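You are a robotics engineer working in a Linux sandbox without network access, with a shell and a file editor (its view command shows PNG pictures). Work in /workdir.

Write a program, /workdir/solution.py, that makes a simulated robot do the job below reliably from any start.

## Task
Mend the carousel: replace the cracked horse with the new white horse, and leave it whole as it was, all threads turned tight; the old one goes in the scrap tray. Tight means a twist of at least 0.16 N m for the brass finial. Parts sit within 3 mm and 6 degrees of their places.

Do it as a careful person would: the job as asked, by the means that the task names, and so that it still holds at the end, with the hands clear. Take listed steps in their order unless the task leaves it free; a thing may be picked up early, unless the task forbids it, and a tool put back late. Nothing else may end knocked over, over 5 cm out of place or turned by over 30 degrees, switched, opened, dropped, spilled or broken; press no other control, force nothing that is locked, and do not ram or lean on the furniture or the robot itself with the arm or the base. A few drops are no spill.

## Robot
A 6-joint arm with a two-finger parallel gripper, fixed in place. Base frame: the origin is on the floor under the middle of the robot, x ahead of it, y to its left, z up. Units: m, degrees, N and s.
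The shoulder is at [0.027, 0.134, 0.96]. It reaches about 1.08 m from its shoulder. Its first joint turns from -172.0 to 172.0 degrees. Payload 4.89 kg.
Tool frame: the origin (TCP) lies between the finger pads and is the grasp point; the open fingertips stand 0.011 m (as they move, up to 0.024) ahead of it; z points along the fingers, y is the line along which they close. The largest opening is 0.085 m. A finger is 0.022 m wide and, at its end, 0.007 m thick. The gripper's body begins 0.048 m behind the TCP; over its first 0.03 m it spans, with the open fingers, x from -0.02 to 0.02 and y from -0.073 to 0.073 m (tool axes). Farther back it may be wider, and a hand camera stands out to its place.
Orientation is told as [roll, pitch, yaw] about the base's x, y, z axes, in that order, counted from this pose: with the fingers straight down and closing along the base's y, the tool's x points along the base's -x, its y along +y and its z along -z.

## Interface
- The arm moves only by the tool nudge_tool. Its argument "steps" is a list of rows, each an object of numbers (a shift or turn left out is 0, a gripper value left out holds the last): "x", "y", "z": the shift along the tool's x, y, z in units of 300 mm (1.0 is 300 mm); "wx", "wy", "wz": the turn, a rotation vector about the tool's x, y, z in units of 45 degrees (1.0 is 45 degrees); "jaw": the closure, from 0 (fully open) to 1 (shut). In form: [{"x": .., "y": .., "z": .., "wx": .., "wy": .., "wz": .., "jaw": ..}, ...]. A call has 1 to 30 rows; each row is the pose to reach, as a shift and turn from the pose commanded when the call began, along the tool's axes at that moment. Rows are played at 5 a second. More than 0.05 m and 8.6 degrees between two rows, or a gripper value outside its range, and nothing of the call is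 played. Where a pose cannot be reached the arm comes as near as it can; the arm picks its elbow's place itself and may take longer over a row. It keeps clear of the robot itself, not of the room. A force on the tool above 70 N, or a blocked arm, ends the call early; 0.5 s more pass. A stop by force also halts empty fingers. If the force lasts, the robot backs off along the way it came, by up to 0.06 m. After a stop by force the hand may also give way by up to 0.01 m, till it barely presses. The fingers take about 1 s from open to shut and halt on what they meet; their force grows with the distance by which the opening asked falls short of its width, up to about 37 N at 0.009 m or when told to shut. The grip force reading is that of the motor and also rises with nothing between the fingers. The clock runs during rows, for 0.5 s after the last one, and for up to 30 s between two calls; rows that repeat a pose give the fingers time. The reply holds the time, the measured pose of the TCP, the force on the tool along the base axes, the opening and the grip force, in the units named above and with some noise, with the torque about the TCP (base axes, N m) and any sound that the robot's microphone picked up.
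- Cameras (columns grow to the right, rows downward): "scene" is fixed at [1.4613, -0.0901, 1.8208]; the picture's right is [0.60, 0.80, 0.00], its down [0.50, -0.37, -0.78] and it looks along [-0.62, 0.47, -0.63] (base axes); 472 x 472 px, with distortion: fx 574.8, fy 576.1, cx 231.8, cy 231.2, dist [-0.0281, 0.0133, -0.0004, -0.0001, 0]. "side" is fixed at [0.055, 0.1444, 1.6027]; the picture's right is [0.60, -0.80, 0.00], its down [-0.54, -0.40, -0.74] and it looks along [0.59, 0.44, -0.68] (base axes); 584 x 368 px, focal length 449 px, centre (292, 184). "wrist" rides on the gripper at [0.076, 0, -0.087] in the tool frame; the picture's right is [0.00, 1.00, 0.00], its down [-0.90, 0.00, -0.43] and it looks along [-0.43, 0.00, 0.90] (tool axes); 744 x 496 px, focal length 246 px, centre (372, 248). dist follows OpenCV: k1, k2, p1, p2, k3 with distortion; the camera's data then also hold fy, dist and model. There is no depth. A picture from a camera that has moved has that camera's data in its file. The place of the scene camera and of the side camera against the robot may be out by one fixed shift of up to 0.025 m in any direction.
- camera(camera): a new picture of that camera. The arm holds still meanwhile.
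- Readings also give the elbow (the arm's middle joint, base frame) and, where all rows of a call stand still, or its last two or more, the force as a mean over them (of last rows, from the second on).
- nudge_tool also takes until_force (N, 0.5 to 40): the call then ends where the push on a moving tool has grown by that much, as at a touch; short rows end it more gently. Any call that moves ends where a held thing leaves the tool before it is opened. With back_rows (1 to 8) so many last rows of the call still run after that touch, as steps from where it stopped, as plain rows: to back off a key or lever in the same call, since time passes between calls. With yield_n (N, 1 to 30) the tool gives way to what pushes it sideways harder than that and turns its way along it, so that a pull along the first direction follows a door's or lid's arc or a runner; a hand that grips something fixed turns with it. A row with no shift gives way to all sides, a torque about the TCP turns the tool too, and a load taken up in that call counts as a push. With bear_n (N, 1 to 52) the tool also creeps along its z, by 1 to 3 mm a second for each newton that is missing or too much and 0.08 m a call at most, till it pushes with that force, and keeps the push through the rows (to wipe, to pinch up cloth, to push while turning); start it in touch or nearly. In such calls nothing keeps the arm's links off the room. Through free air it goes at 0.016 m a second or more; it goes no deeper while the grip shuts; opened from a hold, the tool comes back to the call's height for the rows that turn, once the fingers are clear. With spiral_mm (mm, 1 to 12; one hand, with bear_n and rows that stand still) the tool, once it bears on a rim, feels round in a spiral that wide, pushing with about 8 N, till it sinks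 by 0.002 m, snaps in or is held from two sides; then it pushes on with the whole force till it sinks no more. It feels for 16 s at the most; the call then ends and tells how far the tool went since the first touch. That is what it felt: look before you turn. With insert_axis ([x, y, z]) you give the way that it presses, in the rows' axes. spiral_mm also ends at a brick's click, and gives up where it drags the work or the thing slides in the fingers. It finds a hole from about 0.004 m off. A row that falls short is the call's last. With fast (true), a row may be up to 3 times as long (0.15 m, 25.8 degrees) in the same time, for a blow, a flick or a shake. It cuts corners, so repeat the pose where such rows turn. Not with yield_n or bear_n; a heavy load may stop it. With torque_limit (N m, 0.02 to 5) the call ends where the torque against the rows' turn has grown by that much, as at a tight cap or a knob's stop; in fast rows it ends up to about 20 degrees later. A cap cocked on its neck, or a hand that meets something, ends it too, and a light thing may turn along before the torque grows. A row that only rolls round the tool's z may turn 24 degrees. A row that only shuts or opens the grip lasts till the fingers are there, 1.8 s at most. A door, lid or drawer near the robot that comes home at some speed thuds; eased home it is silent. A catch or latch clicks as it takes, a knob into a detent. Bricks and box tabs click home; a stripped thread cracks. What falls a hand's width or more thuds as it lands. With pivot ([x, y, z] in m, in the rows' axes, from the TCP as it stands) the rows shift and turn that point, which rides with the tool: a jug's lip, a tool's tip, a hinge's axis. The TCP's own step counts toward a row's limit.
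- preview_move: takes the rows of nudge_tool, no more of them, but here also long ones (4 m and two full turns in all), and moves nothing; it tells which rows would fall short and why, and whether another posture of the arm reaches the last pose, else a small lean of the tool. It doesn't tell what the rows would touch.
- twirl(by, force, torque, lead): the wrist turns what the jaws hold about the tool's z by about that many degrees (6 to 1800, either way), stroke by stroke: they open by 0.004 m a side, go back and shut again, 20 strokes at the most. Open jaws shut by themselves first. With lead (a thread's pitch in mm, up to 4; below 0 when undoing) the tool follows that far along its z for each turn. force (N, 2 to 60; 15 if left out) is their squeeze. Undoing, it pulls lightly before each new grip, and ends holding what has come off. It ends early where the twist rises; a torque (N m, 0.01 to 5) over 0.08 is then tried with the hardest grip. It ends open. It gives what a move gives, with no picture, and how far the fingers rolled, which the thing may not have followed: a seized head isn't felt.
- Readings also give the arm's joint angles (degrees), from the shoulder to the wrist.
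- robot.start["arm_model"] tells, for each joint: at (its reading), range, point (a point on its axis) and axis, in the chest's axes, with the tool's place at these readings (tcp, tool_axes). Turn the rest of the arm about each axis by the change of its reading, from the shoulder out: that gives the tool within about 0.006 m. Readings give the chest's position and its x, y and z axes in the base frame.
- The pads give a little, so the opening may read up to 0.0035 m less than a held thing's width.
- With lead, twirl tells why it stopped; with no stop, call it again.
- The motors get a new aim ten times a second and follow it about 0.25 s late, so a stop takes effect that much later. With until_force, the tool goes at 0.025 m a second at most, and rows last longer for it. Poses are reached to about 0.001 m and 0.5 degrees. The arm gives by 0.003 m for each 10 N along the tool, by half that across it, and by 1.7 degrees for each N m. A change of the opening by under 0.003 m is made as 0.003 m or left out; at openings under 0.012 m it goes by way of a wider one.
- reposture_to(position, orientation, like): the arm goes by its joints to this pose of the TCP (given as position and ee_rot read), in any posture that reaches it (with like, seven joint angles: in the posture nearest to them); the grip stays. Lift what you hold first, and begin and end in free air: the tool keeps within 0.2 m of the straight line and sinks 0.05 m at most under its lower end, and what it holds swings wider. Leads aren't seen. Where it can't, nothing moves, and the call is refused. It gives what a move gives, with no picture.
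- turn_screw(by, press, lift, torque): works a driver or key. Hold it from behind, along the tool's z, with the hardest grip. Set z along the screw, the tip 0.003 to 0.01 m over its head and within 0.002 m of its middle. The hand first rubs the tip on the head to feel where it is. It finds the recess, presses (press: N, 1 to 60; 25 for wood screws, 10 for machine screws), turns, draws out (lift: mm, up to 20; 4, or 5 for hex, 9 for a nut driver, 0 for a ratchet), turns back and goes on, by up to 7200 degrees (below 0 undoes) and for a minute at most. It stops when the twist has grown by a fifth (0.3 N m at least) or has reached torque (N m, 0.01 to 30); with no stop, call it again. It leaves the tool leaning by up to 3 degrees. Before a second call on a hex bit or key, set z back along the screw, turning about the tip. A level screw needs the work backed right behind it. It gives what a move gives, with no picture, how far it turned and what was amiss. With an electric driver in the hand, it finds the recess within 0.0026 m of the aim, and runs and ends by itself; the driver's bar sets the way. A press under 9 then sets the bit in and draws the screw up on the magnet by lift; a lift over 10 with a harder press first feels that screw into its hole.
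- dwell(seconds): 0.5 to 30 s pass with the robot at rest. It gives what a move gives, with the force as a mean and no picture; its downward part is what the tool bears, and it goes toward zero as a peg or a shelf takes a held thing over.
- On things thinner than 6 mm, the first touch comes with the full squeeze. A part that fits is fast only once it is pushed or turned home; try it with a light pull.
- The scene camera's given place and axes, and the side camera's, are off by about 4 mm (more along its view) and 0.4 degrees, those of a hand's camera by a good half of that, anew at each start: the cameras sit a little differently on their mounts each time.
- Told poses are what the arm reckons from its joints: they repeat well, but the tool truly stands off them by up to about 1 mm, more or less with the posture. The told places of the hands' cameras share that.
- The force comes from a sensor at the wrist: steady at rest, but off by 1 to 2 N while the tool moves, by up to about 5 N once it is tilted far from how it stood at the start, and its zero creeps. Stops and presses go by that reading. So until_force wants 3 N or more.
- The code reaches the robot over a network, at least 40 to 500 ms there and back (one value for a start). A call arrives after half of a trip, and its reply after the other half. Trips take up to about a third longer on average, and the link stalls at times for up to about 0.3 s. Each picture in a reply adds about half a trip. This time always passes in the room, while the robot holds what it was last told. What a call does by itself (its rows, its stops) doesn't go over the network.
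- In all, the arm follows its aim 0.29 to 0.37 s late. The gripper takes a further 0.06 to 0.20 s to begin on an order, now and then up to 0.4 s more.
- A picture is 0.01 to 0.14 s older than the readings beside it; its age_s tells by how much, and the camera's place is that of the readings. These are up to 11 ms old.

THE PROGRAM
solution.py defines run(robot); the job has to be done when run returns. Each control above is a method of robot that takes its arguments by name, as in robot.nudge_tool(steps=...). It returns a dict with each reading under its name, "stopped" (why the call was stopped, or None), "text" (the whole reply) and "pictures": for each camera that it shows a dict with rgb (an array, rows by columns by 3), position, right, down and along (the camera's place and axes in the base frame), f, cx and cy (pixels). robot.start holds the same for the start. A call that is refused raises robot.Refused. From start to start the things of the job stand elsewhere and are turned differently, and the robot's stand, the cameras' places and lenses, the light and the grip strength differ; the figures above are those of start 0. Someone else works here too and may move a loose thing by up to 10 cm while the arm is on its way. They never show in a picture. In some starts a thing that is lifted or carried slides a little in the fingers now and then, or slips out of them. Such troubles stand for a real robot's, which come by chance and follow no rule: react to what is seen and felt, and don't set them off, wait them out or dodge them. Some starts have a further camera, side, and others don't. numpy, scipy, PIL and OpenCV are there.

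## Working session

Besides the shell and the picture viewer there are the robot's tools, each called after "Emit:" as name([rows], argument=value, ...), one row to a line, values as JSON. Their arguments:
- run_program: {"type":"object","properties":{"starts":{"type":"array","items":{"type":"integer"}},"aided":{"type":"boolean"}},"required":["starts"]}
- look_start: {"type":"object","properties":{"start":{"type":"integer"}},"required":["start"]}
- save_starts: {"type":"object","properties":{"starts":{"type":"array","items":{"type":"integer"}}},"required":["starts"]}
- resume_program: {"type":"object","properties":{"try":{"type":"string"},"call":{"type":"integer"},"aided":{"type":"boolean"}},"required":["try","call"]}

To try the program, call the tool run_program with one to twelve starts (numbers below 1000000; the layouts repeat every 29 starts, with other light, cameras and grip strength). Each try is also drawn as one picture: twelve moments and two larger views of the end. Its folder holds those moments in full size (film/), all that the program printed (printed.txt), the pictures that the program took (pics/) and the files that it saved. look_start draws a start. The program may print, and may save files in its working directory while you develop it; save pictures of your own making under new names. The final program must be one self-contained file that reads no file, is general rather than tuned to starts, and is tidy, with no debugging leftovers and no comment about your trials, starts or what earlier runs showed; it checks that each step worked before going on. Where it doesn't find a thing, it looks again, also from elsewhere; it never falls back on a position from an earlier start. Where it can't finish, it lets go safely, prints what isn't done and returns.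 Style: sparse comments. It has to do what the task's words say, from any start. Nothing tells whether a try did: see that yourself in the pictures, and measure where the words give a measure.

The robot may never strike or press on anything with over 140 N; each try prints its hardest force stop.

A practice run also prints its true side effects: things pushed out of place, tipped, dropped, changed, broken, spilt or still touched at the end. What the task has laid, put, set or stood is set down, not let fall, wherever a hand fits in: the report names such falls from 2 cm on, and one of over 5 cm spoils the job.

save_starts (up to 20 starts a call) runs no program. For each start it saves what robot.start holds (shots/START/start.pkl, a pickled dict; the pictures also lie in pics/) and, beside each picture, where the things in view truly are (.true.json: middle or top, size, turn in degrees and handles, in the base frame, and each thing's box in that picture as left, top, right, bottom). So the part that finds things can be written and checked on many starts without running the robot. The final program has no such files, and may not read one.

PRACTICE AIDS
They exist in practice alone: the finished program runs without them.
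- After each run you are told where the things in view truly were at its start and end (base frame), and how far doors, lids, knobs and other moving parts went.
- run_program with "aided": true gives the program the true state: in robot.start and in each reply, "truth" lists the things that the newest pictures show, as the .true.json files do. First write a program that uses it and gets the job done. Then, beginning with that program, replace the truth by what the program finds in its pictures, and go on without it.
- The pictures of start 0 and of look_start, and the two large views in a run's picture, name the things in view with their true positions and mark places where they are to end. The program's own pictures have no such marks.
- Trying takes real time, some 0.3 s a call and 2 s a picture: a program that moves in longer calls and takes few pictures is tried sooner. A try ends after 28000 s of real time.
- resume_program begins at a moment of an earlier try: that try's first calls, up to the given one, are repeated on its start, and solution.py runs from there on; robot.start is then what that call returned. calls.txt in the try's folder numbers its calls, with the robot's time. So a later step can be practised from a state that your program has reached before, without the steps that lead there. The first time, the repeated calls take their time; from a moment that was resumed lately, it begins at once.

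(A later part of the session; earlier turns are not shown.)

```bash
cd /workdir; cat src/p2_parts.py
```

```text
# ---------------------------------------------------------------- the parts (own frames, z up)

TABLE = 0.800
CANOPY_SEAT, CANOPY_RADIUS, CANOPY_BORE, HUB_TOP, HUB_WIDTH = 0.134, 0.075, 0.010, 0.055, 0.0293
ROD_TOP, PITCH, THREAD, FINIAL_LEAD_IN = 0.198, 0.001, 0.0061, 0.0031
FINIAL_WIDTH, FINIAL_GRIP, FINIAL_HEIGHT = 0.025, 0.011, 0.030
RING, DECK, PEG, POLE_TOP, POLE_WIDTH = 0.050, 0.041, 0.011, 0.101, 0.004
BLOCK_HALF, BLOCK_TOP, BLOCK_SEAT = 0.0374, 0.016, 0.005
TRAY_HALF, TRAY_TOP, TRAY_FLOOR = 0.085, 0.035, 0.004


def roof_height(radius):
    return np.interp(radius, MM * np.array([22, 30, 40, 55, 70]), MM * np.array([33.8, 28.6, 23.9, 18.0, 13.7]))


def canopy_model(eye):
    r = np.linspace(0.022, 0.068, 8)[:, None]
    z = roof_height(r)
    slope = np.gradient(z[:, 0], r[:, 0])[:, None]
    rows = [arc(0.0147, 0.0388, BLUE, half_round(eye, False, 12)),
            arc(0.0147, 0.0534, BLUE, half_round(eye, True, 12))]
    for k in range(12):
        out, cream = heading(30.0 * k), heading(30.0 * k + (90 if k % 2 else -90))
        rows.append(edges(r * out + z * EZ - 0.45 * MM * cream, out + slope * EZ, cream, RED))
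        hem = 30.0 * k + np.array([6, 12, 18, 24])
        rows.append(arc(0.0727, 0.0128, (0, -0.3, 1), hem) if k % 2 else arc(0.0732, 0.0128, RED, hem))
    return np.vstack(rows)


CREAM = np.array([182.0, 171.0, 146.0])
CREAM_STRIPES = 0.05 * heading(45.0 + 60 * np.arange(6)) + roof_height(0.05) * EZ


def base_model(eye):
    rows = [arc(0.0753, 0.0389, PALE, np.arange(0, 360, 7.5)),
            arc(0.0188, 0.1442, BLUE, half_round(eye, True, 12, 90)),
            post(eye, (0, 0, 0), 0.0025, 0.146, 0.196, WARM, 8)]
    for foot in RING * heading(90.0 * np.arange(4)):
        rows.append(box(eye, foot, 0.0074, 0.0406, 0.0511, WARM, 4))
        rows.append(post(eye, foot, 0.0016, 0.110, 0.140, WARM, 4))
    rows = np.vstack(rows)
    sight = rows[:, :2] - eye[:2]
    share = -(sight @ eye[:2]) / (sight ** 2).sum(1)
    nearest = eye + share[:, None] * (rows[:, :3] - eye)
    behind_column = (share < 0.98) & (np.hypot(*nearest[:, :2].T) < 0.013) & (nearest[:, 2] < 0.146)
    return rows[~behind_column]


def block_model(eye):
    return box(eye, np.zeros(3), BLOCK_HALF, 0.0, BLOCK_TOP, WARM, 12)


def tray_model(eye):
    return box(eye, np.zeros(3), TRAY_HALF, 0.004, TRAY_TOP, WARM, 12)


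def outline(eye, limbs, channel):
    """The silhouette of tapered limbs, each given by two balls (x, y, z, radius)."""
    a, b = limbs[:, 0], limbs[:, 1]
    steps = np.linspace(0, 1, 9)[:, None, None]
    balls = (a + steps * (b - a)).reshape(-1, 4)
    middles = (a + steps[1::2] * (b - a)).reshape(-1, 4)
    flank = unit(np.cross(middles[:, :3] - eye, np.tile((b - a)[:, :3], (4, 1))))
    ends = np.unique(limbs.reshape(-1, 4), axis=0)
    u = unit(np.cross(ends[:, :3] - eye, EX + 0.01))
    v = unit(np.cross(ends[:, :3] - eye, u))
    out = np.vstack([flank, -flank] + [u * np.cos(t) + v * np.sin(t) for t in np.arange(8) * np.pi / 4])
    centres = np.vstack([middles, middles] + [ends] * 8)
    points = centres[:, :3] + centres[:, 3:] * out
    rays, sight = unit(points - eye), balls[:, :3] - eye
    passes = np.sqrt(np.maximum((sight ** 2).sum(1) - (rays @ sight.T) ** 2, 0))
    outer = (passes > balls[:, 3] - 0.12 * MM).all(1)
    return edges(points[outer], np.cross(rays[outer], out[outer]), out[outer], channel)


def limbs_of(chains):
    return MM * np.array([pair for chain in chains for pair in zip(chain, chain[1:])])


HORSE_LIMBS = limbs_of([
    [(-13, 0, 50.9, 8.2), (0.1, 0, 50.5, 7.8), (11, 0, 51.6, 8.4)],
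    [(13.5, 0, 54.8, 5.7), (19.4, 0, 67.9, 4.6)],
    [(20.3, 0, 69.9, 4.6), (28.8, 0, 63.2, 2.6)],
    [(-18.7, 0, 55, 2.2), (-26.1, 0, 52.2, 3), (-27.7, 0, 39.5, 1.3)],
    [(7.9, 0, 59.6, 2), (16.5, 0, 73, 2)],
] + [[(x, side * y, z, r) for x, y, z, r in chain] for side in (1, -1) for chain in (
    [(-14.3, 4.6, 45.8, 3.5), (-14.9, 4.5, 35.7, 2.4), (-20, 4.5, 29.9, 1.7)],
    [(12, 4.5, 46.7, 3.1), (24.3, 4.6, 43.3, 2.2), (22.8, 4.3, 35.1, 1.6)],
    [(18.3, 1.5, 73.3, 0.1), (18.5, 2.6, 77, 0.8)],
)])
HORSE_COAT = MM * np.array([(x, 0, z) for x, z in (
    (-17, 51), (-14, 53), (-14, 48), (-11, 51), (7, 49), (10, 50), (13, 49), (18, 63), (20, 67), (25, 66))])
HORSE_FLESH = np.vstack([balls[:, :3] + 0.5 * balls[:, 3:] * way for way in (EX, EY, EZ, -EX, -EY, -EZ)
                         for balls in np.linspace(HORSE_LIMBS[:4, 0], HORSE_LIMBS[:4, 1], 3)])
HORSE_SADDLE = MM * np.array([(-3, 0, 54), (-1, 0, 53), (-4, 0, 56)])
HORSE_TAIL = MM * np.array([(-24, 0, 53), (-26, 0, 50)])


def horse_model(eye):
    return np.vstack([outline(eye, HORSE_LIMBS, ANY),
                      post(eye, (0, 0, 0), 0.0016, 0.016, 0.034, WARM, 4),
                      post(eye, (0, 0, 0), 0.0016, 0.066, 0.100, WARM, 6),
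                      arc(0.0062, 0.0121, WARM, half_round(eye, False, 10, 120))])


def finial_model(eye):
    radius, tip = FINIAL_WIDTH / 2, FINIAL_HEIGHT * EZ
    side = unit(np.cross(EZ, eye))
    spike = np.vstack([line(0.022 * EZ + 0.0062 * out, tip + 0.0005 * out, out + 0.6 * EZ, WARM, 4)
                       for out in (side, -side)] + [edges(tip, side, EZ, WARM)] * 3)
    sight = spike[:, :3] - eye
    behind = spike[:, :3] + sight * ((FINIAL_GRIP - spike[:, 2]) / sight[:, 2])[:, None]
    return np.vstack([arc(radius, 0.0, WARM, half_round(eye, False, 14)),
                      arc(radius, FINIAL_GRIP, WARM, half_round(eye, True, 14)),
                      post(eye, (0, 0, 0), radius, 0.0, FINIAL_GRIP, WARM, 3),
                      spike[np.hypot(*behind[:, :2].T) > radius]])


def socket_pose(base, index):
    """Where a horse stands when it is in that socket: it faces anticlockwise."""
    return base @ upright(RING * heading(90.0 * index) + DECK * EZ, 90.0 * index + 90)


# ---------------------------------------------------------------- rough search on level maps

def contrast(rgb, a, b):
    return (rgb[..., a] - rgb[..., b]) / (rgb[..., a] + rgb[..., b] + 12)


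def ramp(value, low, high):
    return np.clip((value - low) / (high - low), 0, 1)


class Chart:
    """A square patch of the room, seen from above."""

    def __init__(self, centre, span, cell):
        self.centre, self.cell = centre, cell
        steps = np.arange(-span, span + cell / 2, cell)
        self.xy = np.stack(np.meshgrid(centre[0] + steps, centre[1] + steps), -1)

    def look(self, view, z):
        points = np.dstack([self.xy, np.full(self.xy.shape[:2], z)])
        rgb, seen = view.colours(points)
        return rgb, seen & ((points - view.eye) @ view.axes[2] > 0.02)

    def distance(self, point):
        return np.linalg.norm(self.xy - np.asarray(point)[:2], axis=-1)

    def offsets(self, radius):
        n = int(radius / self.cell) + 1
        return np.meshgrid(*[np.arange(-n, n + 1) * self.cell] * 2)

    def mean(self, values, kernel):
        kernel = np.asarray(kernel, np.float32)
        return cv2.filter2D(values.astype(np.float32), -1, kernel / np.abs(kernel).sum(),
                            borderType=cv2.BORDER_CONSTANT)

    def peaks(self, score, apart, least, count=3):
        score, found = score.copy(), []
        while len(found) < count and score.max() > least:
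            found.append(np.unravel_index(np.argmax(score), score.shape))
            score[self.distance(self.xy[found[-1]]) < apart] = -np.inf
        return found


def stripe_map(chart, view, z):
    """Response to a six-fold red and cream roof; its phase gives the roof's turn."""
    dx, dy = chart.offsets(0.07)
    wave = np.exp(6j * np.arctan2(dy, dx))
    total = 0
    for radius in (0.032, 0.047, 0.062):
        rgb, seen = chart.look(view, z + roof_height(radius))
        red = ramp(contrast(rgb, 0, 1), 0.12, 0.36) * seen
        ring = np.abs(np.hypot(dx, dy) - radius) < 0.007
        total = total + chart.mean(red, ring * wave.real) + 1j * chart.mean(red, ring * wave.imag)
    return total / 3


def bare_table(rgb, seen):
    """How much each cell looks like the blue sideboard top, in the present light."""
    blue = contrast(rgb, 2, 0)
    sample = blue[seen & (blue > 0.12)]
    tint = np.median(sample) if len(sample) > 50 else 0.3
    return np.where(seen, ramp(blue, 0.35 * tint, 0.65 * tint), 0.4)


def wood(rgb):
    return ramp(contrast(rgb, 0, 2), 0.12, 0.22) * ramp(contrast(rgb, 0, 1), 0.34, 0.28)


def brass(rgb):
    return ramp(contrast(rgb, 1, 2), 0.2, 0.35)


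def cream(rgb):
    return ramp(contrast(rgb, 0, 2), -0.06, 0.0) * ramp(contrast(rgb, 0, 1), 0.16, 0.1) * ramp(rgb[..., 1], 70, 100)


def coat(rgb):
    return ramp(contrast(rgb, 0, 1), 0.16, 0.12) * ramp(np.abs(contrast(rgb, 0, 2) - 0.13), 0.22, 0.16) \
        * ramp(rgb[..., 1], 55, 85)


def grey(rgb):
    tone = contrast(rgb, 2, 0)
    return ramp(tone, 0.17, 0.1) * ramp(tone, -0.25, -0.17) * ramp(rgb[..., 1], 150, 115)


def shape_guesses(chart, view, z, stuff, inner, outer, square=False):
    """Poses on the table of rings or squares made of that stuff, with bare table round them."""
    rgb, seen = chart.look(view, TABLE + z)
    inside, around = np.where(seen, stuff(rgb), 0.2), bare_table(rgb, seen)
    dx, dy = chart.offsets(1.42 * (outer + 0.016))
    yaws, scores = np.arange(-45, 45, 7.5) if square else np.zeros(1), []
    for c, s, _ in heading(yaws):
        size = np.maximum(abs(c * dx + s * dy), abs(c * dy - s * dx)) if square else np.hypot(dx, dy)
        scores.append(chart.mean(inside, (size >= inner) & (size < outer)) *
                      (0.2 + 0.8 * chart.mean(around, (size > outer) & (size < outer + 0.016))))
    scores = np.array(scores)
    return [upright(at_height(chart.xy[cell], TABLE), yaws[scores[:, cell[0], cell[1]].argmax()])
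            for cell in chart.peaks(scores.max(0), outer, 0.25)]


def canopy_guesses(chart, view):
    found = []
    for z in (TABLE + CANOPY_SEAT, TABLE):
        stripes = stripe_map(chart, view, z)
        found += [(abs(stripes[cell]), at_height(chart.xy[cell], z), np.angle(stripes[cell], deg=True) / 6 - 15)
                  for cell in chart.peaks(np.abs(stripes), 0.05, 0.12, 2)]
    return [upright(p, yaw) for _, p, yaw in sorted(found, key=lambda row: -row[0])]


def base_guesses(chart, view):
    yaws = np.arange(-45, 45, 2.0)
    sockets = RING * heading(yaws[:, None] + 90.0 * np.arange(4))[:, :, None] \
        + np.linspace(DECK, DECK + PEG, 3)[:, None] * EZ
    rings = shape_guesses(chart, view, DECK / 2, cream, 0.06, CANOPY_RADIUS + 0.004)
    return [upright(p, yaws[brass(view.colours(p + sockets)[0]).mean((1, 2)).argmax()])
            for p in [at_height(chart.centre, TABLE)] + [ring.p for ring in rings]]


def finial_guesses(chart, view):
    return shape_guesses(chart, view, FINIAL_GRIP, brass, 0, FINIAL_WIDTH / 2)


def block_guesses(chart, view):
    return shape_guesses(chart, view, BLOCK_TOP, wood, 0.015, BLOCK_HALF, square=True)


def tray_guesses(chart, view):
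    return shape_guesses(chart, view, TRAY_TOP, grey, 0.04, TRAY_HALF, square=True)


def horse_likeness(view, pose):
    """How well coat, saddle and tail show where a horse in that pose would have them."""
    body, saddle, tail = (view.colours(pose(p))[0] for p in (HORSE_COAT, HORSE_SADDLE, HORSE_TAIL))
    return coat(body).mean() * (1 + ramp(contrast(saddle, 0, 1), 0.1, 0.3).mean()
                                + ramp(contrast(tail, 0, 2), 0.15, 0.35).mean()) / 3


def tanness(view, pose):
    """The cracked horse has yellowed: this is above 0 for its coat and below 0 for a white one."""
    rgb = view.colours(pose(HORSE_FLESH))[0]
    return float((coat(rgb) * (2 * ramp(contrast(rgb, 0, 2), 0.11, 0.16) - 1)).mean())


# ---------------------------------------------------------------- parts that have fallen

FINIAL_HULLS = [np.vstack([MM * (r * heading(np.arange(0, 360, 20)) + z * EZ) for r, z in rings])
                for rings in (((12.5, 0), (12.5, 11), (5, 14)), ((4, 14), (6.3, 19), (6, 22), (0.5, 30)))]
HORSE_POLE = MM * np.array([(0, 0, z) for z in (4, 10, 20, 28, 72, 80, 88, 96)])
HORSE_MIDDLE = 0.05 * EZ


def resting_finial(point, yaw, lean):
    """A finial with its tip towards yaw that rests with its knurled part over the point."""
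    R = turned(EZ, yaw) @ turned(EY, lean)
    lowest = (np.vstack(FINIAL_HULLS) @ R[2]).min()
    return Pose(at_height(point - FINIAL_GRIP / 2 * R[:, 2], point[2] - lowest), R)


def resting_horse(point, yaw, side, lean=90.0):
    """A horse on its side, with the top of its pole towards yaw and its middle over the point."""
    R = turned(EZ, yaw) @ turned(EY, lean) @ turned(EZ, -90 * side)
    return Pose(at_height(point - R @ HORSE_MIDDLE, point[2] + 0.007), R)


def fallen_finial(view, near, floor):
    """Matches the finial's silhouette, standing or lying, to each patch of brass."""
    green = ramp(contrast(view.rgb, 1, 0), 0.0, 0.04) * ramp(contrast(view.rgb, 1, 2), -0.04, 0.02)
    gold = np.uint8(np.maximum(brass(view.rgb), green) * view.clear > 0.4)
    found = []
    for contour in cv2.findContours(gold, cv2.RETR_EXTERNAL, cv2.CHAIN_APPROX_NONE)[0]:
        corner = contour.min(0)[0] - 20
        patch = cv2.fillPoly(np.zeros(np.ptp(contour, axis=0)[0, ::-1] + 41, np.uint8), [contour - corner], 1)
        middle = np.argwhere(patch).mean(0)[::-1]
        point = view.on_level(corner + middle, TABLE + 0.012)
        area = patch.sum() * ((point - view.eye) @ view.axes[2] / view.f[0] / MM) ** 2
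        if view.ray(corner + middle)[2] > -0.4 or not 250 < area < 900 or floor(point) is None:
            continue

        def silhouette(pose):
            drawn = np.zeros_like(patch)
            for hull in FINIAL_HULLS:
                pixels = np.int32(16 * (view.project(pose(hull)) - corner))
                cv2.fillConvexPoly(drawn, cv2.convexHull(pixels), 1, shift=4)
            return drawn

        point = at_height(view.on_level(corner + middle, floor(point) + 0.012), floor(point))
        for yaw, lean in [(0, 0)] + [(yaw, lean) for yaw in range(0, 360, 8) for lean in (90, 120)]:
            pose = resting_finial(point, yaw, lean)
            drawn = np.argwhere(silhouette(pose)).mean(0)[::-1]
            pose.p += view.on_level(corner + middle, point[2] + 0.012) - view.on_level(corner + drawn, point[2] + 0.012)
            drawn = silhouette(pose)
            pose.support = (drawn & patch).sum() / (drawn | patch).sum()
            found.append(pose)
    return max((pose for pose in found if pose.support > 0.6), default=None,
               key=lambda pose: pose.support - 0.05 * gap(pose.p, near))


def fallen_horse(view, near, floor):
    """Looks for a coat, a saddle and a pole that lie together as they do on a horse on its side."""
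    chart = Chart(near, 0.2, 0.002)
    rgb, seen = chart.look(view, TABLE + 0.012)
    warmth = contrast(rgb, 0, 2)
    pole = np.maximum(brass(rgb), ramp(warmth - cv2.medianBlur(warmth[::3, ::3], 5).repeat(3, 0).repeat(3, 1), 0.1, 0.3))
    marks = ((coat(rgb), HORSE_COAT), (ramp(contrast(rgb, 0, 1), 0.1, 0.3), HORSE_SADDLE), (pole, HORSE_POLE))
    offsets = np.dstack(chart.offsets(0.055))[:, :, None]
    attitudes = [(yaw, side) for yaw in range(0, 360, 10) for side in (1, -1)]
    scores = np.ones((len(attitudes), *seen.shape), np.float32)
    for score, attitude in zip(scores, attitudes):
        pose = resting_horse(np.zeros(3), *attitude)
        for values, points in marks:
            kernel = (np.linalg.norm(offsets - pose(points)[:, :2], axis=-1) < 0.002).any(-1)
            score *= 0.1 + chart.mean(values * seen, kernel)
    found = []
    for cell in chart.peaks(scores.max(0), 0.01, 0.05, 6):
        point = at_height(chart.xy[cell], TABLE + 0.012)
        if floor(point) is not None:
            point = at_height(view.on_level(view.project(point), floor(point) + 0.01), floor(point))
            guess = resting_horse(point, *attitudes[scores[:, cell[0], cell[1]].argmax()])
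            found.append(fit(horse_model, [view], guess, (0.005, 0.005, 0.002, 6, 10), (6, 6, 4, 3, 2, 2)))
    return max((pose for pose in found if pose.support > 0.6), key=lambda pose: pose.support, default=None)


class Part:
    """A thing with its last known pose; it looks the same after each turn by period degrees."""

    def __init__(self, name, model, guesses=None, period=360.0, least=0.5):
        self.name, self.model, self.guesses = name, model, guesses
        self.period, self.least, self.pose = period, least, None

    def match(self, view, guess, lean=0.0):
        found = fit(self.model, [view], guess, (0.005, 0.005, 0.0007, lean, 8))
        if gap(found.p, guess.p) > 0.003:
            found = fit(self.model, [view], upright(at_height(found.p, guess.p[2]), found.yaw),
                        (0.005, 0.005, 0.0007, lean, 8))
        return found if found.support >= self.least else None

    def spot(self, view, centre=None):
        """Looks for the upright part at its last place, then all round. Tells whether it was found."""
        found = None
        if self.pose:
            level = TABLE + CANOPY_SEAT * (self.pose.p[2] > TABLE + CANOPY_SEAT / 2)
            found = self.match(view, upright(at_height(self.pose.p, level), self.pose.yaw))
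        if not found or found.support < 0.7:
            chart = Chart(self.pose.p, 0.24, 0.002) if centre is None else Chart(centre, 0.5, 0.003)
            matches = [found] + [self.match(view, guess) for guess in self.guesses(chart, view)]
            found = max(filter(None, matches), key=lambda pose: pose.support, default=None)
        if found and self.pose:
            turn = found.yaw - self.pose.yaw
            found.R = found.R @ turned(EZ, wrap(turn, self.period) - turn)
        self.pose = found or self.pose
        return bool(found)


class Loose(Part):
    """A part that gets carried: width is its size between the fingers, balls (mm) enclose it."""

    def __init__(self, name, model, width, balls, fallen=None, pinch=None, doubt=0.0, **looks):
        super().__init__(name, model, **looks)
        self.width, self.balls, self.fallen, self.pinch = width, MM * np.array(balls), fallen, pinch
        self.doubt = doubt

    def in_hand(self, view, guess):
        """Where the part is in the fingers: it may have slid down. Shifts below doubt are not believed."""
        best = fit(self.model, [view], guess, (0.002, 0.002, 0.001, 2, 3))
        for drop in (0.003, 0.006, 0.01):
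            lower = fit(self.model, [view], raised(guess, -drop), (0.001, 0.001, 0.003, 4, 3))
            if lower.support > best.support + 0.04:
                best = lower
        if best.support < self.least - 0.05 or close(best, guess, self.doubt, 6):
            return guess
        return best if close(best, guess, 0.002, 3) else fit(self.model, [view], best, (0.002, 0.002, 0.003, 4, 3))
```

```bash
cd /workdir; cat src/p3_arm.py src/p4_room.py
```

```text
# ---------------------------------------------------------------- the arm

SHOULDER = np.array([0.06, 0.0, 0.96])
ARM_SPAN, ARM_SIDE, WRIST_STEP, HAND_LENGTH = 0.811, 0.134, 0.100, 0.242
ROLL_LIMIT, FULL_OPENING = 168.0, 0.085
DOWN = np.diag([-1.0, 1.0, -1.0])


class Trouble(Exception):
    """A step did not work out."""


def hand(p, yaw, tilt=0.0):
    """A tool pose: the camera looks towards yaw, and the fingers point that way by tilt."""
    return Pose(p, turned(EZ, yaw) @ turned(EY, -tilt) @ DOWN)


def backed(tool, by):
    return Pose(tool.p - by * tool.R[:, 2], tool.R)


def outward(point):
    return bearing(point - SHOULDER)


def joints(tool):
    """The reach to spare, and the angles of the first and the last joint."""
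    wrist = tool.p - HAND_LENGTH * tool.R[:, 2] - SHOULDER
    first = bearing(wrist) - np.degrees(np.arcsin(ARM_SIDE / max(gap(wrist, (0, 0)), ARM_SIDE)))
    across = heading(first + 90)
    out = unit(np.cross(tool.R[:, 2], across))
    reach = ARM_SPAN - np.linalg.norm(wrist - ARM_SIDE * across - WRIST_STEP * out)
    return reach, first, bearing((-out @ tool.R[:, 0], out @ tool.R[:, 1]))


def spare(tool):
    reach, _, last = joints(tool)
    return min(reach, (ROLL_LIMIT - abs(last)) * MM)


def eased(tool):
    """The same pose, leaning outward as far as it takes to reach it."""
    axis = np.cross(heading(outward(tool.p)), EZ)
    for lean in range(0, 46, 3):
        pose = Pose(tool.p, turned(axis, lean) @ tool.R)
        if joints(pose)[0] > 0.004:
            break
    return pose


def to_state(tool):
    """Place, swing away from the vertical, and the yaw that the last joint can get to."""
    swing = unit(np.cross(tool.R[:, 2], EZ)) * np.degrees(np.arccos(np.clip(-tool.R[2, 2], -1, 1)))
    yaw = Pose(tool.p, turned(swing, -1) @ tool.R @ DOWN).yaw
    _, first, last = joints(tool)
    return np.r_[tool.p, swing[:2], first - last + wrap(yaw - first + last)]


def from_state(state):
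    return Pose(state[:3], turned(np.r_[state[3:5], 0], 1) @ turned(EZ, state[5]) @ DOWN)


def waypoints(poses, pace, swing):
    states, way = [to_state(pose) for pose in poses], []
    for a, b in zip(states, states[1:]):
        count = int(max(np.linalg.norm((b - a)[:3]) / pace, np.linalg.norm((b - a)[3:]) / swing)) + 1
        way += list(np.linspace(a, b, count + 1)[1:])
    return way


class Arm:
    """Rows count from the commanded pose, which is not told: aim estimates it from the readings."""

    def __init__(self, robot):
        self.robot, self.mount, self.balance = robot, np.zeros(6), np.ones(3)
        self.note(robot.start)

    def note(self, reply, aim=None):
        self.reply, self.width = reply, reply['width']
        self.tool = Pose(reply['position'],
                         Rotation.from_euler('xyz', reply['ee_rot'], degrees=True).as_matrix() @ DOWN)
        if aim is None or reply['stopped'] or not close(aim, self.tool, 0.004, 3):
            self.aim, self.doubt = self.tool, 4.0
        else:
            gain = self.doubt / (1 + self.doubt)
            self.aim, self.doubt = moved(aim, gain * between(aim, self.tool)), gain + 0.1

    def play(self, moves, opening=None, **options):
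        """Plays rows of shift (m) and turn (degrees) in the tool's axes. Tells if it was stopped."""
        jaw = {} if opening is None else {'jaw': 1 - opening / FULL_OPENING}
        scale = np.repeat([0.3, 45.0], 3)
        rows = [dict(zip(('x', 'y', 'z', 'wx', 'wy', 'wz'), (move / scale).tolist()), **jaw) for move in moves]
        aim = None if 'bear_n' in options else moved(self.aim, moves[-1])
        self.note(self.robot.nudge_tool(steps=rows, **options), aim)
        return bool(self.reply['stopped'])

    def follow(self, poses, pace, opening=None, **options):
        start, way = to_state(self.aim), waypoints([self.aim, *poses], pace, 7.5)
        while way:
            part = list(takewhile(lambda state: np.linalg.norm((state - start)[3:]) < 160, way[:29]))
            way, start = way[len(part):], part[-1]
            if self.play([between(self.aim, from_state(state)) for state in part + [start]], opening, **options):
                return True
        return False

    def go(self, *poses, pace=0.04, opening=None):
        if min(map(spare, poses)) < -0.004:
            raise Trouble('a pose is out of reach')
        if self.follow(poses, pace, opening):
            raise Trouble(self.reply['stopped'])
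        if not close(self.tool, poses[-1], 0.008, 6):
            raise Trouble('the arm fell short')

    def settle(self, pose):
        for _ in range(3):
            if not close(self.tool, pose, 0.0006, 0.7):
                self.go(pose, pace=0.015)

    def touch(self, pose, force=3.0, pace=0.002):
        """Moves slowly towards the pose. Tells whether something was met on the way."""
        return self.follow([pose], pace, until_force=force)

    def roll(self, degrees, advance=0.0, step=24.0, **options):
        """Turns about the tool's z; clockwise from above is positive. Tells if it was stopped."""
        count = int(abs(degrees) / step) + 1
        shares = np.minimum(np.arange(1, count + 2) / count, 1)
        return self.play(shares[:, None] * (0, 0, advance, 0, 0, degrees), **options)

    def twirl(self, **options):
        self.note(self.robot.twirl(**options))
        return self.reply['stopped'] or ''

    def jaws(self, opening):
        self.play([np.zeros(6)], opening)

    def feel(self, seconds=0.5):
        """The mean force, with the arm at rest."""
        self.note(self.robot.dwell(seconds=seconds), self.aim)
        return np.array(self.reply.get('mean force', self.reply['force']))

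    def look(self):
        for _ in range(3):
            self.picture = self.robot.camera(camera='wrist')['pictures']['wrist']
            if np.linalg.norm(self.tool(CAMERA_AT) - self.picture['position']) < 0.001:
                break
            self.feel()
        return View(self.picture, self.width, self.mount, self.balance)


# ---------------------------------------------------------------- the sideboard
# Obstacles are clouds of points, each the top of something that stands on the sideboard.

TALL = 0.27


def disc(point, radius, height):
    r, angle = np.meshgrid(np.linspace(0, radius, int(radius / 0.015) + 2), np.arange(0, 360, 10))
    return at_height(point, TABLE + height) + (r[..., None] * heading(angle)).reshape(-1, 3)


def slab(pose, half, rim, middle):
    steps = np.linspace(-half, half, int(half / 0.005))
    return pose([(x, y, rim if max(abs(x), abs(y)) == half else middle) for x in steps for y in steps])


def hand_balls(opening):
    """Balls (x, y, z, radius) that enclose the hand; the first four are the fingertips."""
    half = opening / 2 / MM
    return MM * np.array([(x, side * (half + 3), 18, 6) for x in (-6, 6) for side in (-1, 1)] + [
        (0, side * y, z, r) for y, z, r in ((half + 4, 0, 11), (half + 12, -20, 20), (35, -55, 25)) for side in (-1, 1)
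    ] + [(0, 0, -95, 42), (76, 0, -97, 36), (0, 0, -160, 45), (0, 0, -240, 60)])


def clearance(tool, obstacles, balls):
    near = obstacles[np.linalg.norm(obstacles[:, :2] - tool.p[:2], axis=1) < 0.3]
    apart = tool(balls[:, :3])[:, None] - near
    apart[..., 2] = np.maximum(apart[..., 2], 0)
    return (np.linalg.norm(apart, axis=2) - balls[:, 3:]).min(initial=1.0)


def ease(tool, obstacles, opening):
    """The smallest margin that the hand has in this pose: to its reach, the top and the obstacles."""
    balls = hand_balls(opening)
    margin = min(spare(tool), spare(raised(tool, 0.04)), -0.33 - tool.R[2, 2],
                 (tool(balls[4:, :3])[:, 2] - balls[4:, 3]).min() - TABLE)
    return min(margin, clearance(tool, obstacles, balls)) if margin > 0 else -1.0


class Room:
    """What the pictures, taken from above the sideboard, show of its bare top."""

    def __init__(self, views, centre):
        self.chart = Chart(centre, 0.65, 0.005)
        self.blue = np.zeros(self.chart.xy.shape[:2], np.uint8)
        self.known = np.zeros_like(self.blue, bool)
        self.see(*views)
        points = self.chart.xy[self.bare > 0]
        _, size, angle = cv2.minAreaRect(points.astype(np.float32))
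        away = outward(at_height(centre, 0))
        self.facing = away + wrap(angle + 90 * (size[0] > size[1]) - away, 180)
        self.depth = self.chart.xy @ heading(self.facing)[:2]
        self.front, self.back = self.depth[self.bare > 0].min(), self.depth[self.bare > 0].max()

    def see(self, *views):
        for view in views:
            self.blue |= bare_table(*self.chart.look(view, TABLE)) > 0.5
        bare = cv2.medianBlur(self.blue, 3)
        _, labels, stats, _ = cv2.connectedComponentsWithStats(cv2.dilate(bare, np.ones((7, 7))))
        if len(stats) < 2:
            raise Trouble('the sideboard is not seen')
        self.bare = bare * (labels == 1 + stats[1:, cv2.CC_STAT_AREA].argmax())

    def explain(self, point, radius):
        """What hides the top round this point is a known thing."""
        self.known |= self.chart.distance(point) < radius

    def holds(self, point):
        return self.front - 0.005 < point @ heading(self.facing) < self.back + 0.005

    def free(self, obstacles):
        """For each cell, the radius of bare top round it."""
        bare = self.bare * (self.depth > self.front)
        cells = np.round((obstacles[:, :2] - self.chart.xy[0, 0]) / self.chart.cell).astype(int)
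        bare[tuple(np.clip(cells, 0, len(bare) - 1).T[::-1])] = 0
        return cv2.distanceTransform(bare, cv2.DIST_L2, 5) * self.chart.cell

    def obstacles(self):
        """The wall, and whatever else hides the top; that is taken to be tall."""
        wall = (self.depth > self.back) & (self.depth < self.back + 0.06)
        unknown = (self.depth > self.front + 0.015) & (self.bare == 0) & ~self.known & (self.depth <= self.back)
        unknown = cv2.morphologyEx(np.uint8(unknown), cv2.MORPH_OPEN, np.ones((3, 3)))
        tops = np.dstack([self.chart.xy, TABLE + np.where(wall, 2.0, TALL * unknown)])[::2, ::2]
        return tops[tops[..., 2] > TABLE]
```

```bash
cd /workdir; cat src/p5_job.py
```

```text
# ---------------------------------------------------------------- handling the parts

CRUISE, CARRY = 1.06, TABLE + 0.064
FINIAL_TCP, HUB_PINCH, POLE_PINCH = 0.0259, 0.0425, 0.093
NUDGES = 0.0013 * np.vstack([np.zeros((2, 3)), heading(np.array([0, 180, 90, 270])),
                             1.6 * heading(np.array([45, 225, 135, 315]))])


def finial_grip(point, yaw):
    return hand(point + FINIAL_TCP * EZ, yaw)


def hub_grip(point, yaw):
    return backed(hand(point + HUB_PINCH * EZ, yaw, 15), fingertips(HUB_WIDTH))


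def pole_grip(horse, swing, tilt):
    return backed(hand(horse(POLE_PINCH * EZ), horse.yaw + 90 + swing, tilt), 0.015)


def low_grips(part, floor, askew):
    """Grips on a fallen part, closing across its axis or askew by those angles."""
    pinch, tip = part.pose(part.pinch * EZ), bearing(part.pose.R[:, 2])
    for swing in askew:
        for side, tilt in ((0, -40), (0, -55), (180, 25), (0, -20), (180, 0), (0, 0), (0, 25), (180, -20), (180, -40)):
            cos, sin, _ = heading(abs(tilt))
            depth = min(0.011, (pinch[2] - floor - 0.002 - 0.011 * sin) / cos)
            yield backed(hand(pinch, tip + swing + side, tilt), fingertips(part.width) - depth)


class Bench:
    """The arm, the things on the sideboard, and ways to find, take and place them."""

    def __init__(self, robot):
        self.arm = Arm(robot)
        self.base = Part('carousel', base_model, base_guesses, 90)
        self.block = Part('block', block_model, block_guesses, 90)
        self.tray = Part('tray', tray_model, tray_guesses, 90, 0.45)
        skirt = [(*(57 * heading(angle))[:2], 18, 19) for angle in range(0, 360, 20)]
        self.canopy = Loose('canopy', canopy_model, HUB_WIDTH, skirt + [(0, 0, 30, 30)],
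                            guesses=canopy_guesses, period=60)
        self.finial = Loose('finial', finial_model, FINIAL_WIDTH, [(0, 0, 12, 15)], fallen_finial,
                            FINIAL_GRIP / 2, doubt=0.0025, guesses=finial_guesses, period=0.01, least=0.45)
        body = [(0, 0, 7, 7), (0, 0, 25, 7), (0, 0, 90, 7)] + [(x, 0, z, 11) for x in (-20, 0, 20) for z in (40, 60)]
        self.old, self.new = (Loose(name, horse_model, POLE_WIDTH, body, fallen_horse, 0.086, least=0.5)
                              for name in ('cracked horse', 'new horse'))
        self.centre = self.room = self.held = self.grasp = None
        self.tried = []

    # ---- what stands where

    def obstacles(self, *without):
        clouds = {self.base: np.vstack([disc(self.centre, CANOPY_RADIUS, 0.16), disc(self.centre, 0.02, ROD_TOP)]),
                  self.tray: slab(self.tray.pose, TRAY_HALF, TRAY_TOP, TRAY_FLOOR),
                  self.block: slab(self.block.pose, BLOCK_HALF, BLOCK_TOP, BLOCK_TOP),
                  self.new: disc(self.new.pose.p if self.new.pose else self.block.pose.p, 0.03, 0.107)}
        for part, radius, height in ((self.canopy, CANOPY_RADIUS, HUB_TOP), (self.finial, 0.02, FINIAL_HEIGHT)):
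            if part.pose and part.pose.p[2] < TABLE + 0.03:
                clouds[part] = disc(part.pose.p, radius, height)
        return np.vstack([self.room.obstacles()] +
                         [cloud for part, cloud in clouds.items() if part not in (self.held, *without)])

    def floor(self, point):
        """The height at which a thing would lie there, or None off the sideboard."""
        for part, half, height in ((self.tray, TRAY_HALF, TRAY_FLOOR), (self.block, BLOCK_HALF, BLOCK_TOP)):
            if np.abs(part.pose.inv()(point)[:2]).max() < half:
                return TABLE + height
        if gap(point, self.centre) < CANOPY_RADIUS:
            return TABLE + DECK - 0.002
        return TABLE if self.room.holds(point) else None

    def parking(self, part, radius, grip, taken=np.zeros((0, 3))):
        """The best free spot for a part, and the hand's yaw there."""
        obstacles = self.obstacles(part)
        free = self.room.free(np.vstack([obstacles, taken]))[::3, ::3] - radius
        best, spot = -1.0, None
        for xy, margin in zip(self.room.chart.xy[::3, ::3][free > 0], free[free > 0]):
            point = at_height(xy, TABLE)
            for swing in (0, 30, -30):
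                yaw, cost = outward(point) + swing, 0.04 * gap(point, self.centre) + 0.00003 * abs(swing)
                if min(0.025, margin) - cost > best:
                    room = min(0.025, margin, ease(grip(point, yaw), obstacles, part.width + 0.016))
                    if room > 0 and room - cost > best:
                        best, spot = room - cost, (point, yaw)
        if spot is None:
            raise Trouble(f'there is no room for the {part.name}')
        return spot

    # ---- getting about and looking

    def travel(self, target, opening=None, height=CRUISE):
        arm, way = self.arm, []
        if gap(arm.tool.p, target.p) > 0.02:
            for end in (arm.tool, target):
                if end.p[2] < height - 0.003:
                    way += [eased(Pose(at_height(end.p, height), end.R))] * 2
        arm.go(*way, target, opening=opening)

    def carry(self, *poses, past=()):
        """Takes the held part along the poses, no higher than what stands on the way calls for."""
        arm, part = self.arm, self.held
        load = np.c_[self.grasp(part.balls[:, :3]), part.balls[:, 3]]
        balls, obstacles = np.vstack([hand_balls(part.width), load]), self.obstacles(*past)
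        way = [arm.aim] + [from_state(state) for state in waypoints([arm.aim, *poses], 0.025, 15)]
        heights = []
        for tool in way:
            bottom = (tool(load[:, :3])[:, 2] - load[:, 3]).min() - TABLE
            for lift in np.linspace(0.02, ROD_TOP + 0.007, 18) - bottom:
                if clearance(raised(tool, lift), obstacles, balls) > 0.012:
                    break
            heights.append(tool.p[2] + lift)
        heights = np.array([max(heights[max(k - 1, 0):k + 2]) for k in range(len(way))])
        heights = np.minimum(np.maximum.accumulate(heights), np.maximum.accumulate(heights[::-1])[::-1])
        heights[0], heights[-1] = max(heights[0], way[0].p[2]), max(heights[-1], way[-1].p[2])
        arm.go(*(Pose(at_height(tool.p, z), tool.R) for tool, z in zip(way, heights)), way[-1], pace=0.03)

    def look(self):
        view = self.arm.look()
        if self.held:
            self.check_grip()
            self.held.pose = self.held.in_hand(view, self.arm.tool @ self.grasp)
            self.grasp = self.arm.tool.inv() @ self.held.pose
        return view

    def overviews(self):
        away = outward(self.centre)
        for back, side, z in ((0.12, 0, 1.17), (0.12, 0.18, 1.17), (0.14, -0.18, 1.17), (0.22, 0, 1.26)):
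            point = self.centre - back * heading(away) + side * heading(away + 90)
            yield eased(hand(at_height(point, z), outward(point) + 20))

    def close_ups(self, point, distance):
        """Stances with a view of the point, the roomiest first."""
        obstacles = self.obstacles()
        stances = [backed(hand(point, outward(point) + swing, tilt), distance)
                   for tilt in (10, 28, -10) for swing in (0, 50, -50, 100, -100)]
        margins = [min(ease(stance, obstacles, 0.045), 0.02) for stance in stances]
        return [stances[k] for k in np.argsort(np.negative(margins), kind='stable') if margins[k] > 0]

    def search(self, part):
        for stance in self.overviews():
            self.travel(stance, None if self.held else FULL_OPENING)
            view = self.arm.look()
            if part.spot(view, self.centre):
                return view
        raise Trouble(f'the {part.name} is not found')

    def sight(self, part, stance, opening=None, height=CRUISE):
        """Goes to the stance that belongs to the part's place, until the part is seen to be there."""
        for _ in range(5):
            before = part.pose
            self.travel(stance(), opening, height)
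            view = self.look()
            if not part.spot(view):
                self.search(part)
            elif gap(part.pose.p, before.p) < 0.008 and abs(wrap(part.pose.yaw - before.yaw)) < 10:
                return view
        raise Trouble(f'the {part.name} does not stay put')

    def locate(self, part):
        """Finds the finial or a horse wherever it has come to rest, and gets a close look at it."""
        last = at_height(part.pose(part.pinch / 2 * EZ), TABLE)
        above = self.close_ups(last, 0.17)
        for stance in above[:1] + list(self.overviews()) + above[1:4]:
            self.travel(stance, 0.045)
            view = self.look()
            self.room.see(view)
            found = part.fallen(view, last, self.floor)
            for near in self.close_ups(found(part.pinch / 2 * EZ), 0.08)[:3] if found else ():
                self.travel(near, 0.045, self.arm.tool.p[2] if gap(near.p, stance.p) < 0.06 else CRUISE)
                pose = part.fallen(self.look(), found.p, self.floor)
                if pose and gap(pose.p, found.p) < 0.06:
                    part.pose = pose
                    return
        raise Trouble(f'the {part.name} is not found')

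    # ---- holding

    def check_grip(self):
        if self.arm.width < 0.4 * self.held.width:
            part, self.held = self.held, None
            part.pose = self.arm.tool @ self.grasp
            raise Trouble(f'the {part.name} is not in the fingers')

    def grip(self, part, tool, exact=True):
        arm = self.arm
        arm.settle(backed(tool, 0.02))
        if arm.touch(tool, 4.0, 0.005):
            arm.go(backed(tool, 0.03))
            raise Trouble(f'the fingers met something on their way to the {part.name}')
        arm.settle(tool)
        arm.jaws(0.0)
        self.held, self.grasp = part, arm.tool.inv() @ part.pose
        self.grasp.p[1] *= part is not self.finial
        self.check_grip()
        if exact and abs(arm.width - part.width) > 0.0028:
            self.release()
            raise Trouble(f'the {part.name} is not gripped properly')

    def release(self):
        arm, part = self.arm, self.held
        part.pose, self.held = arm.tool @ self.grasp, None
        arm.jaws(part.width + 0.016)
        arm.go(eased(backed(arm.tool, 0.03)), pace=0.015)

    def tool_for(self, place):
        return place @ self.grasp.inv()

    def set_down(self, place):
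        arm, tool = self.arm, self.tool_for(place)
        arm.go(raised(tool, 0.014), pace=0.02)
        if not arm.touch(raised(tool, -0.014)):
            raise Trouble(f'the {self.held.name} found nothing to rest on')
        self.check_grip()
        self.release()

    def park(self, grip, spot):
        point, yaw = spot
        self.carry(grip(point + 0.025 * EZ, yaw))
        self.look()
        self.set_down(upright(point, self.held.pose.yaw))

    def seat(self, place, depth, holder):
        """Lowers the held part by depth into place(), feeling round where it lands on the rim."""
        arm, part = self.arm, self.held
        for nudge in NUDGES:
            arm.settle(raised(self.tool_for(Pose(place().p + nudge, place().R)), depth + 0.003))
            rest = arm.feel()
            for _ in range(4):
                arm.touch(raised(self.tool_for(Pose(place().p + nudge, place().R)), -0.004))
                push = at_height(arm.feel() - rest, 0)
                self.check_grip()
                if (arm.tool @ self.grasp).p[2] > place().p[2] + 0.0015:
                    self.look()
                left = (arm.tool @ self.grasp).p[2] - place().p[2]
                if left < (0.0015 if depth < 0.02 else 0.003):
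                    return
                if left > depth - 0.003:
                    break
                nudge = nudge + 0.0005 * unit(push)
                arm.go(raised(self.tool_for(Pose(place().p + nudge, place().R)), left + 0.001), pace=0.005)
            arm.go(raised(arm.aim, depth + 0.005 - left), pace=0.01)
            holder.spot(self.look())
        raise Trouble(f'the {part.name} does not go in')

    def pick_up(self, part, goals, askew=(0,), past=()):
        """Lifts a fallen part with a grip that suits the earliest of the goals, and gives that goal."""
        obstacles, opening = self.obstacles(part, *past), part.width + 0.012
        grips = [tool for tool in low_grips(part, self.floor(part.pose(part.pinch * EZ)) or TABLE, askew)
                 if not any(close(tool, other, 0.004, 10) for other in self.tried)]
        margins = [ease(tool, obstacles, opening) for tool in grips]
        for least, goal in ((least, goal) for least in (0.001, -0.006) for goal in goals):
            for tool, margin in zip(grips, margins):
                if margin > least and ease(goal @ part.pose.inv() @ tool, obstacles, opening) > 0.002:
                    self.tried.append(tool)
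                    self.travel(backed(tool, 0.03), opening, min(CRUISE, self.arm.tool.p[2]))
                    self.grip(part, tool, exact=False)
                    self.arm.go(raised(self.arm.tool, 0.012), pace=0.006)
                    return goal
        raise Trouble(f'the {part.name} lies where the fingers cannot get at it')
```

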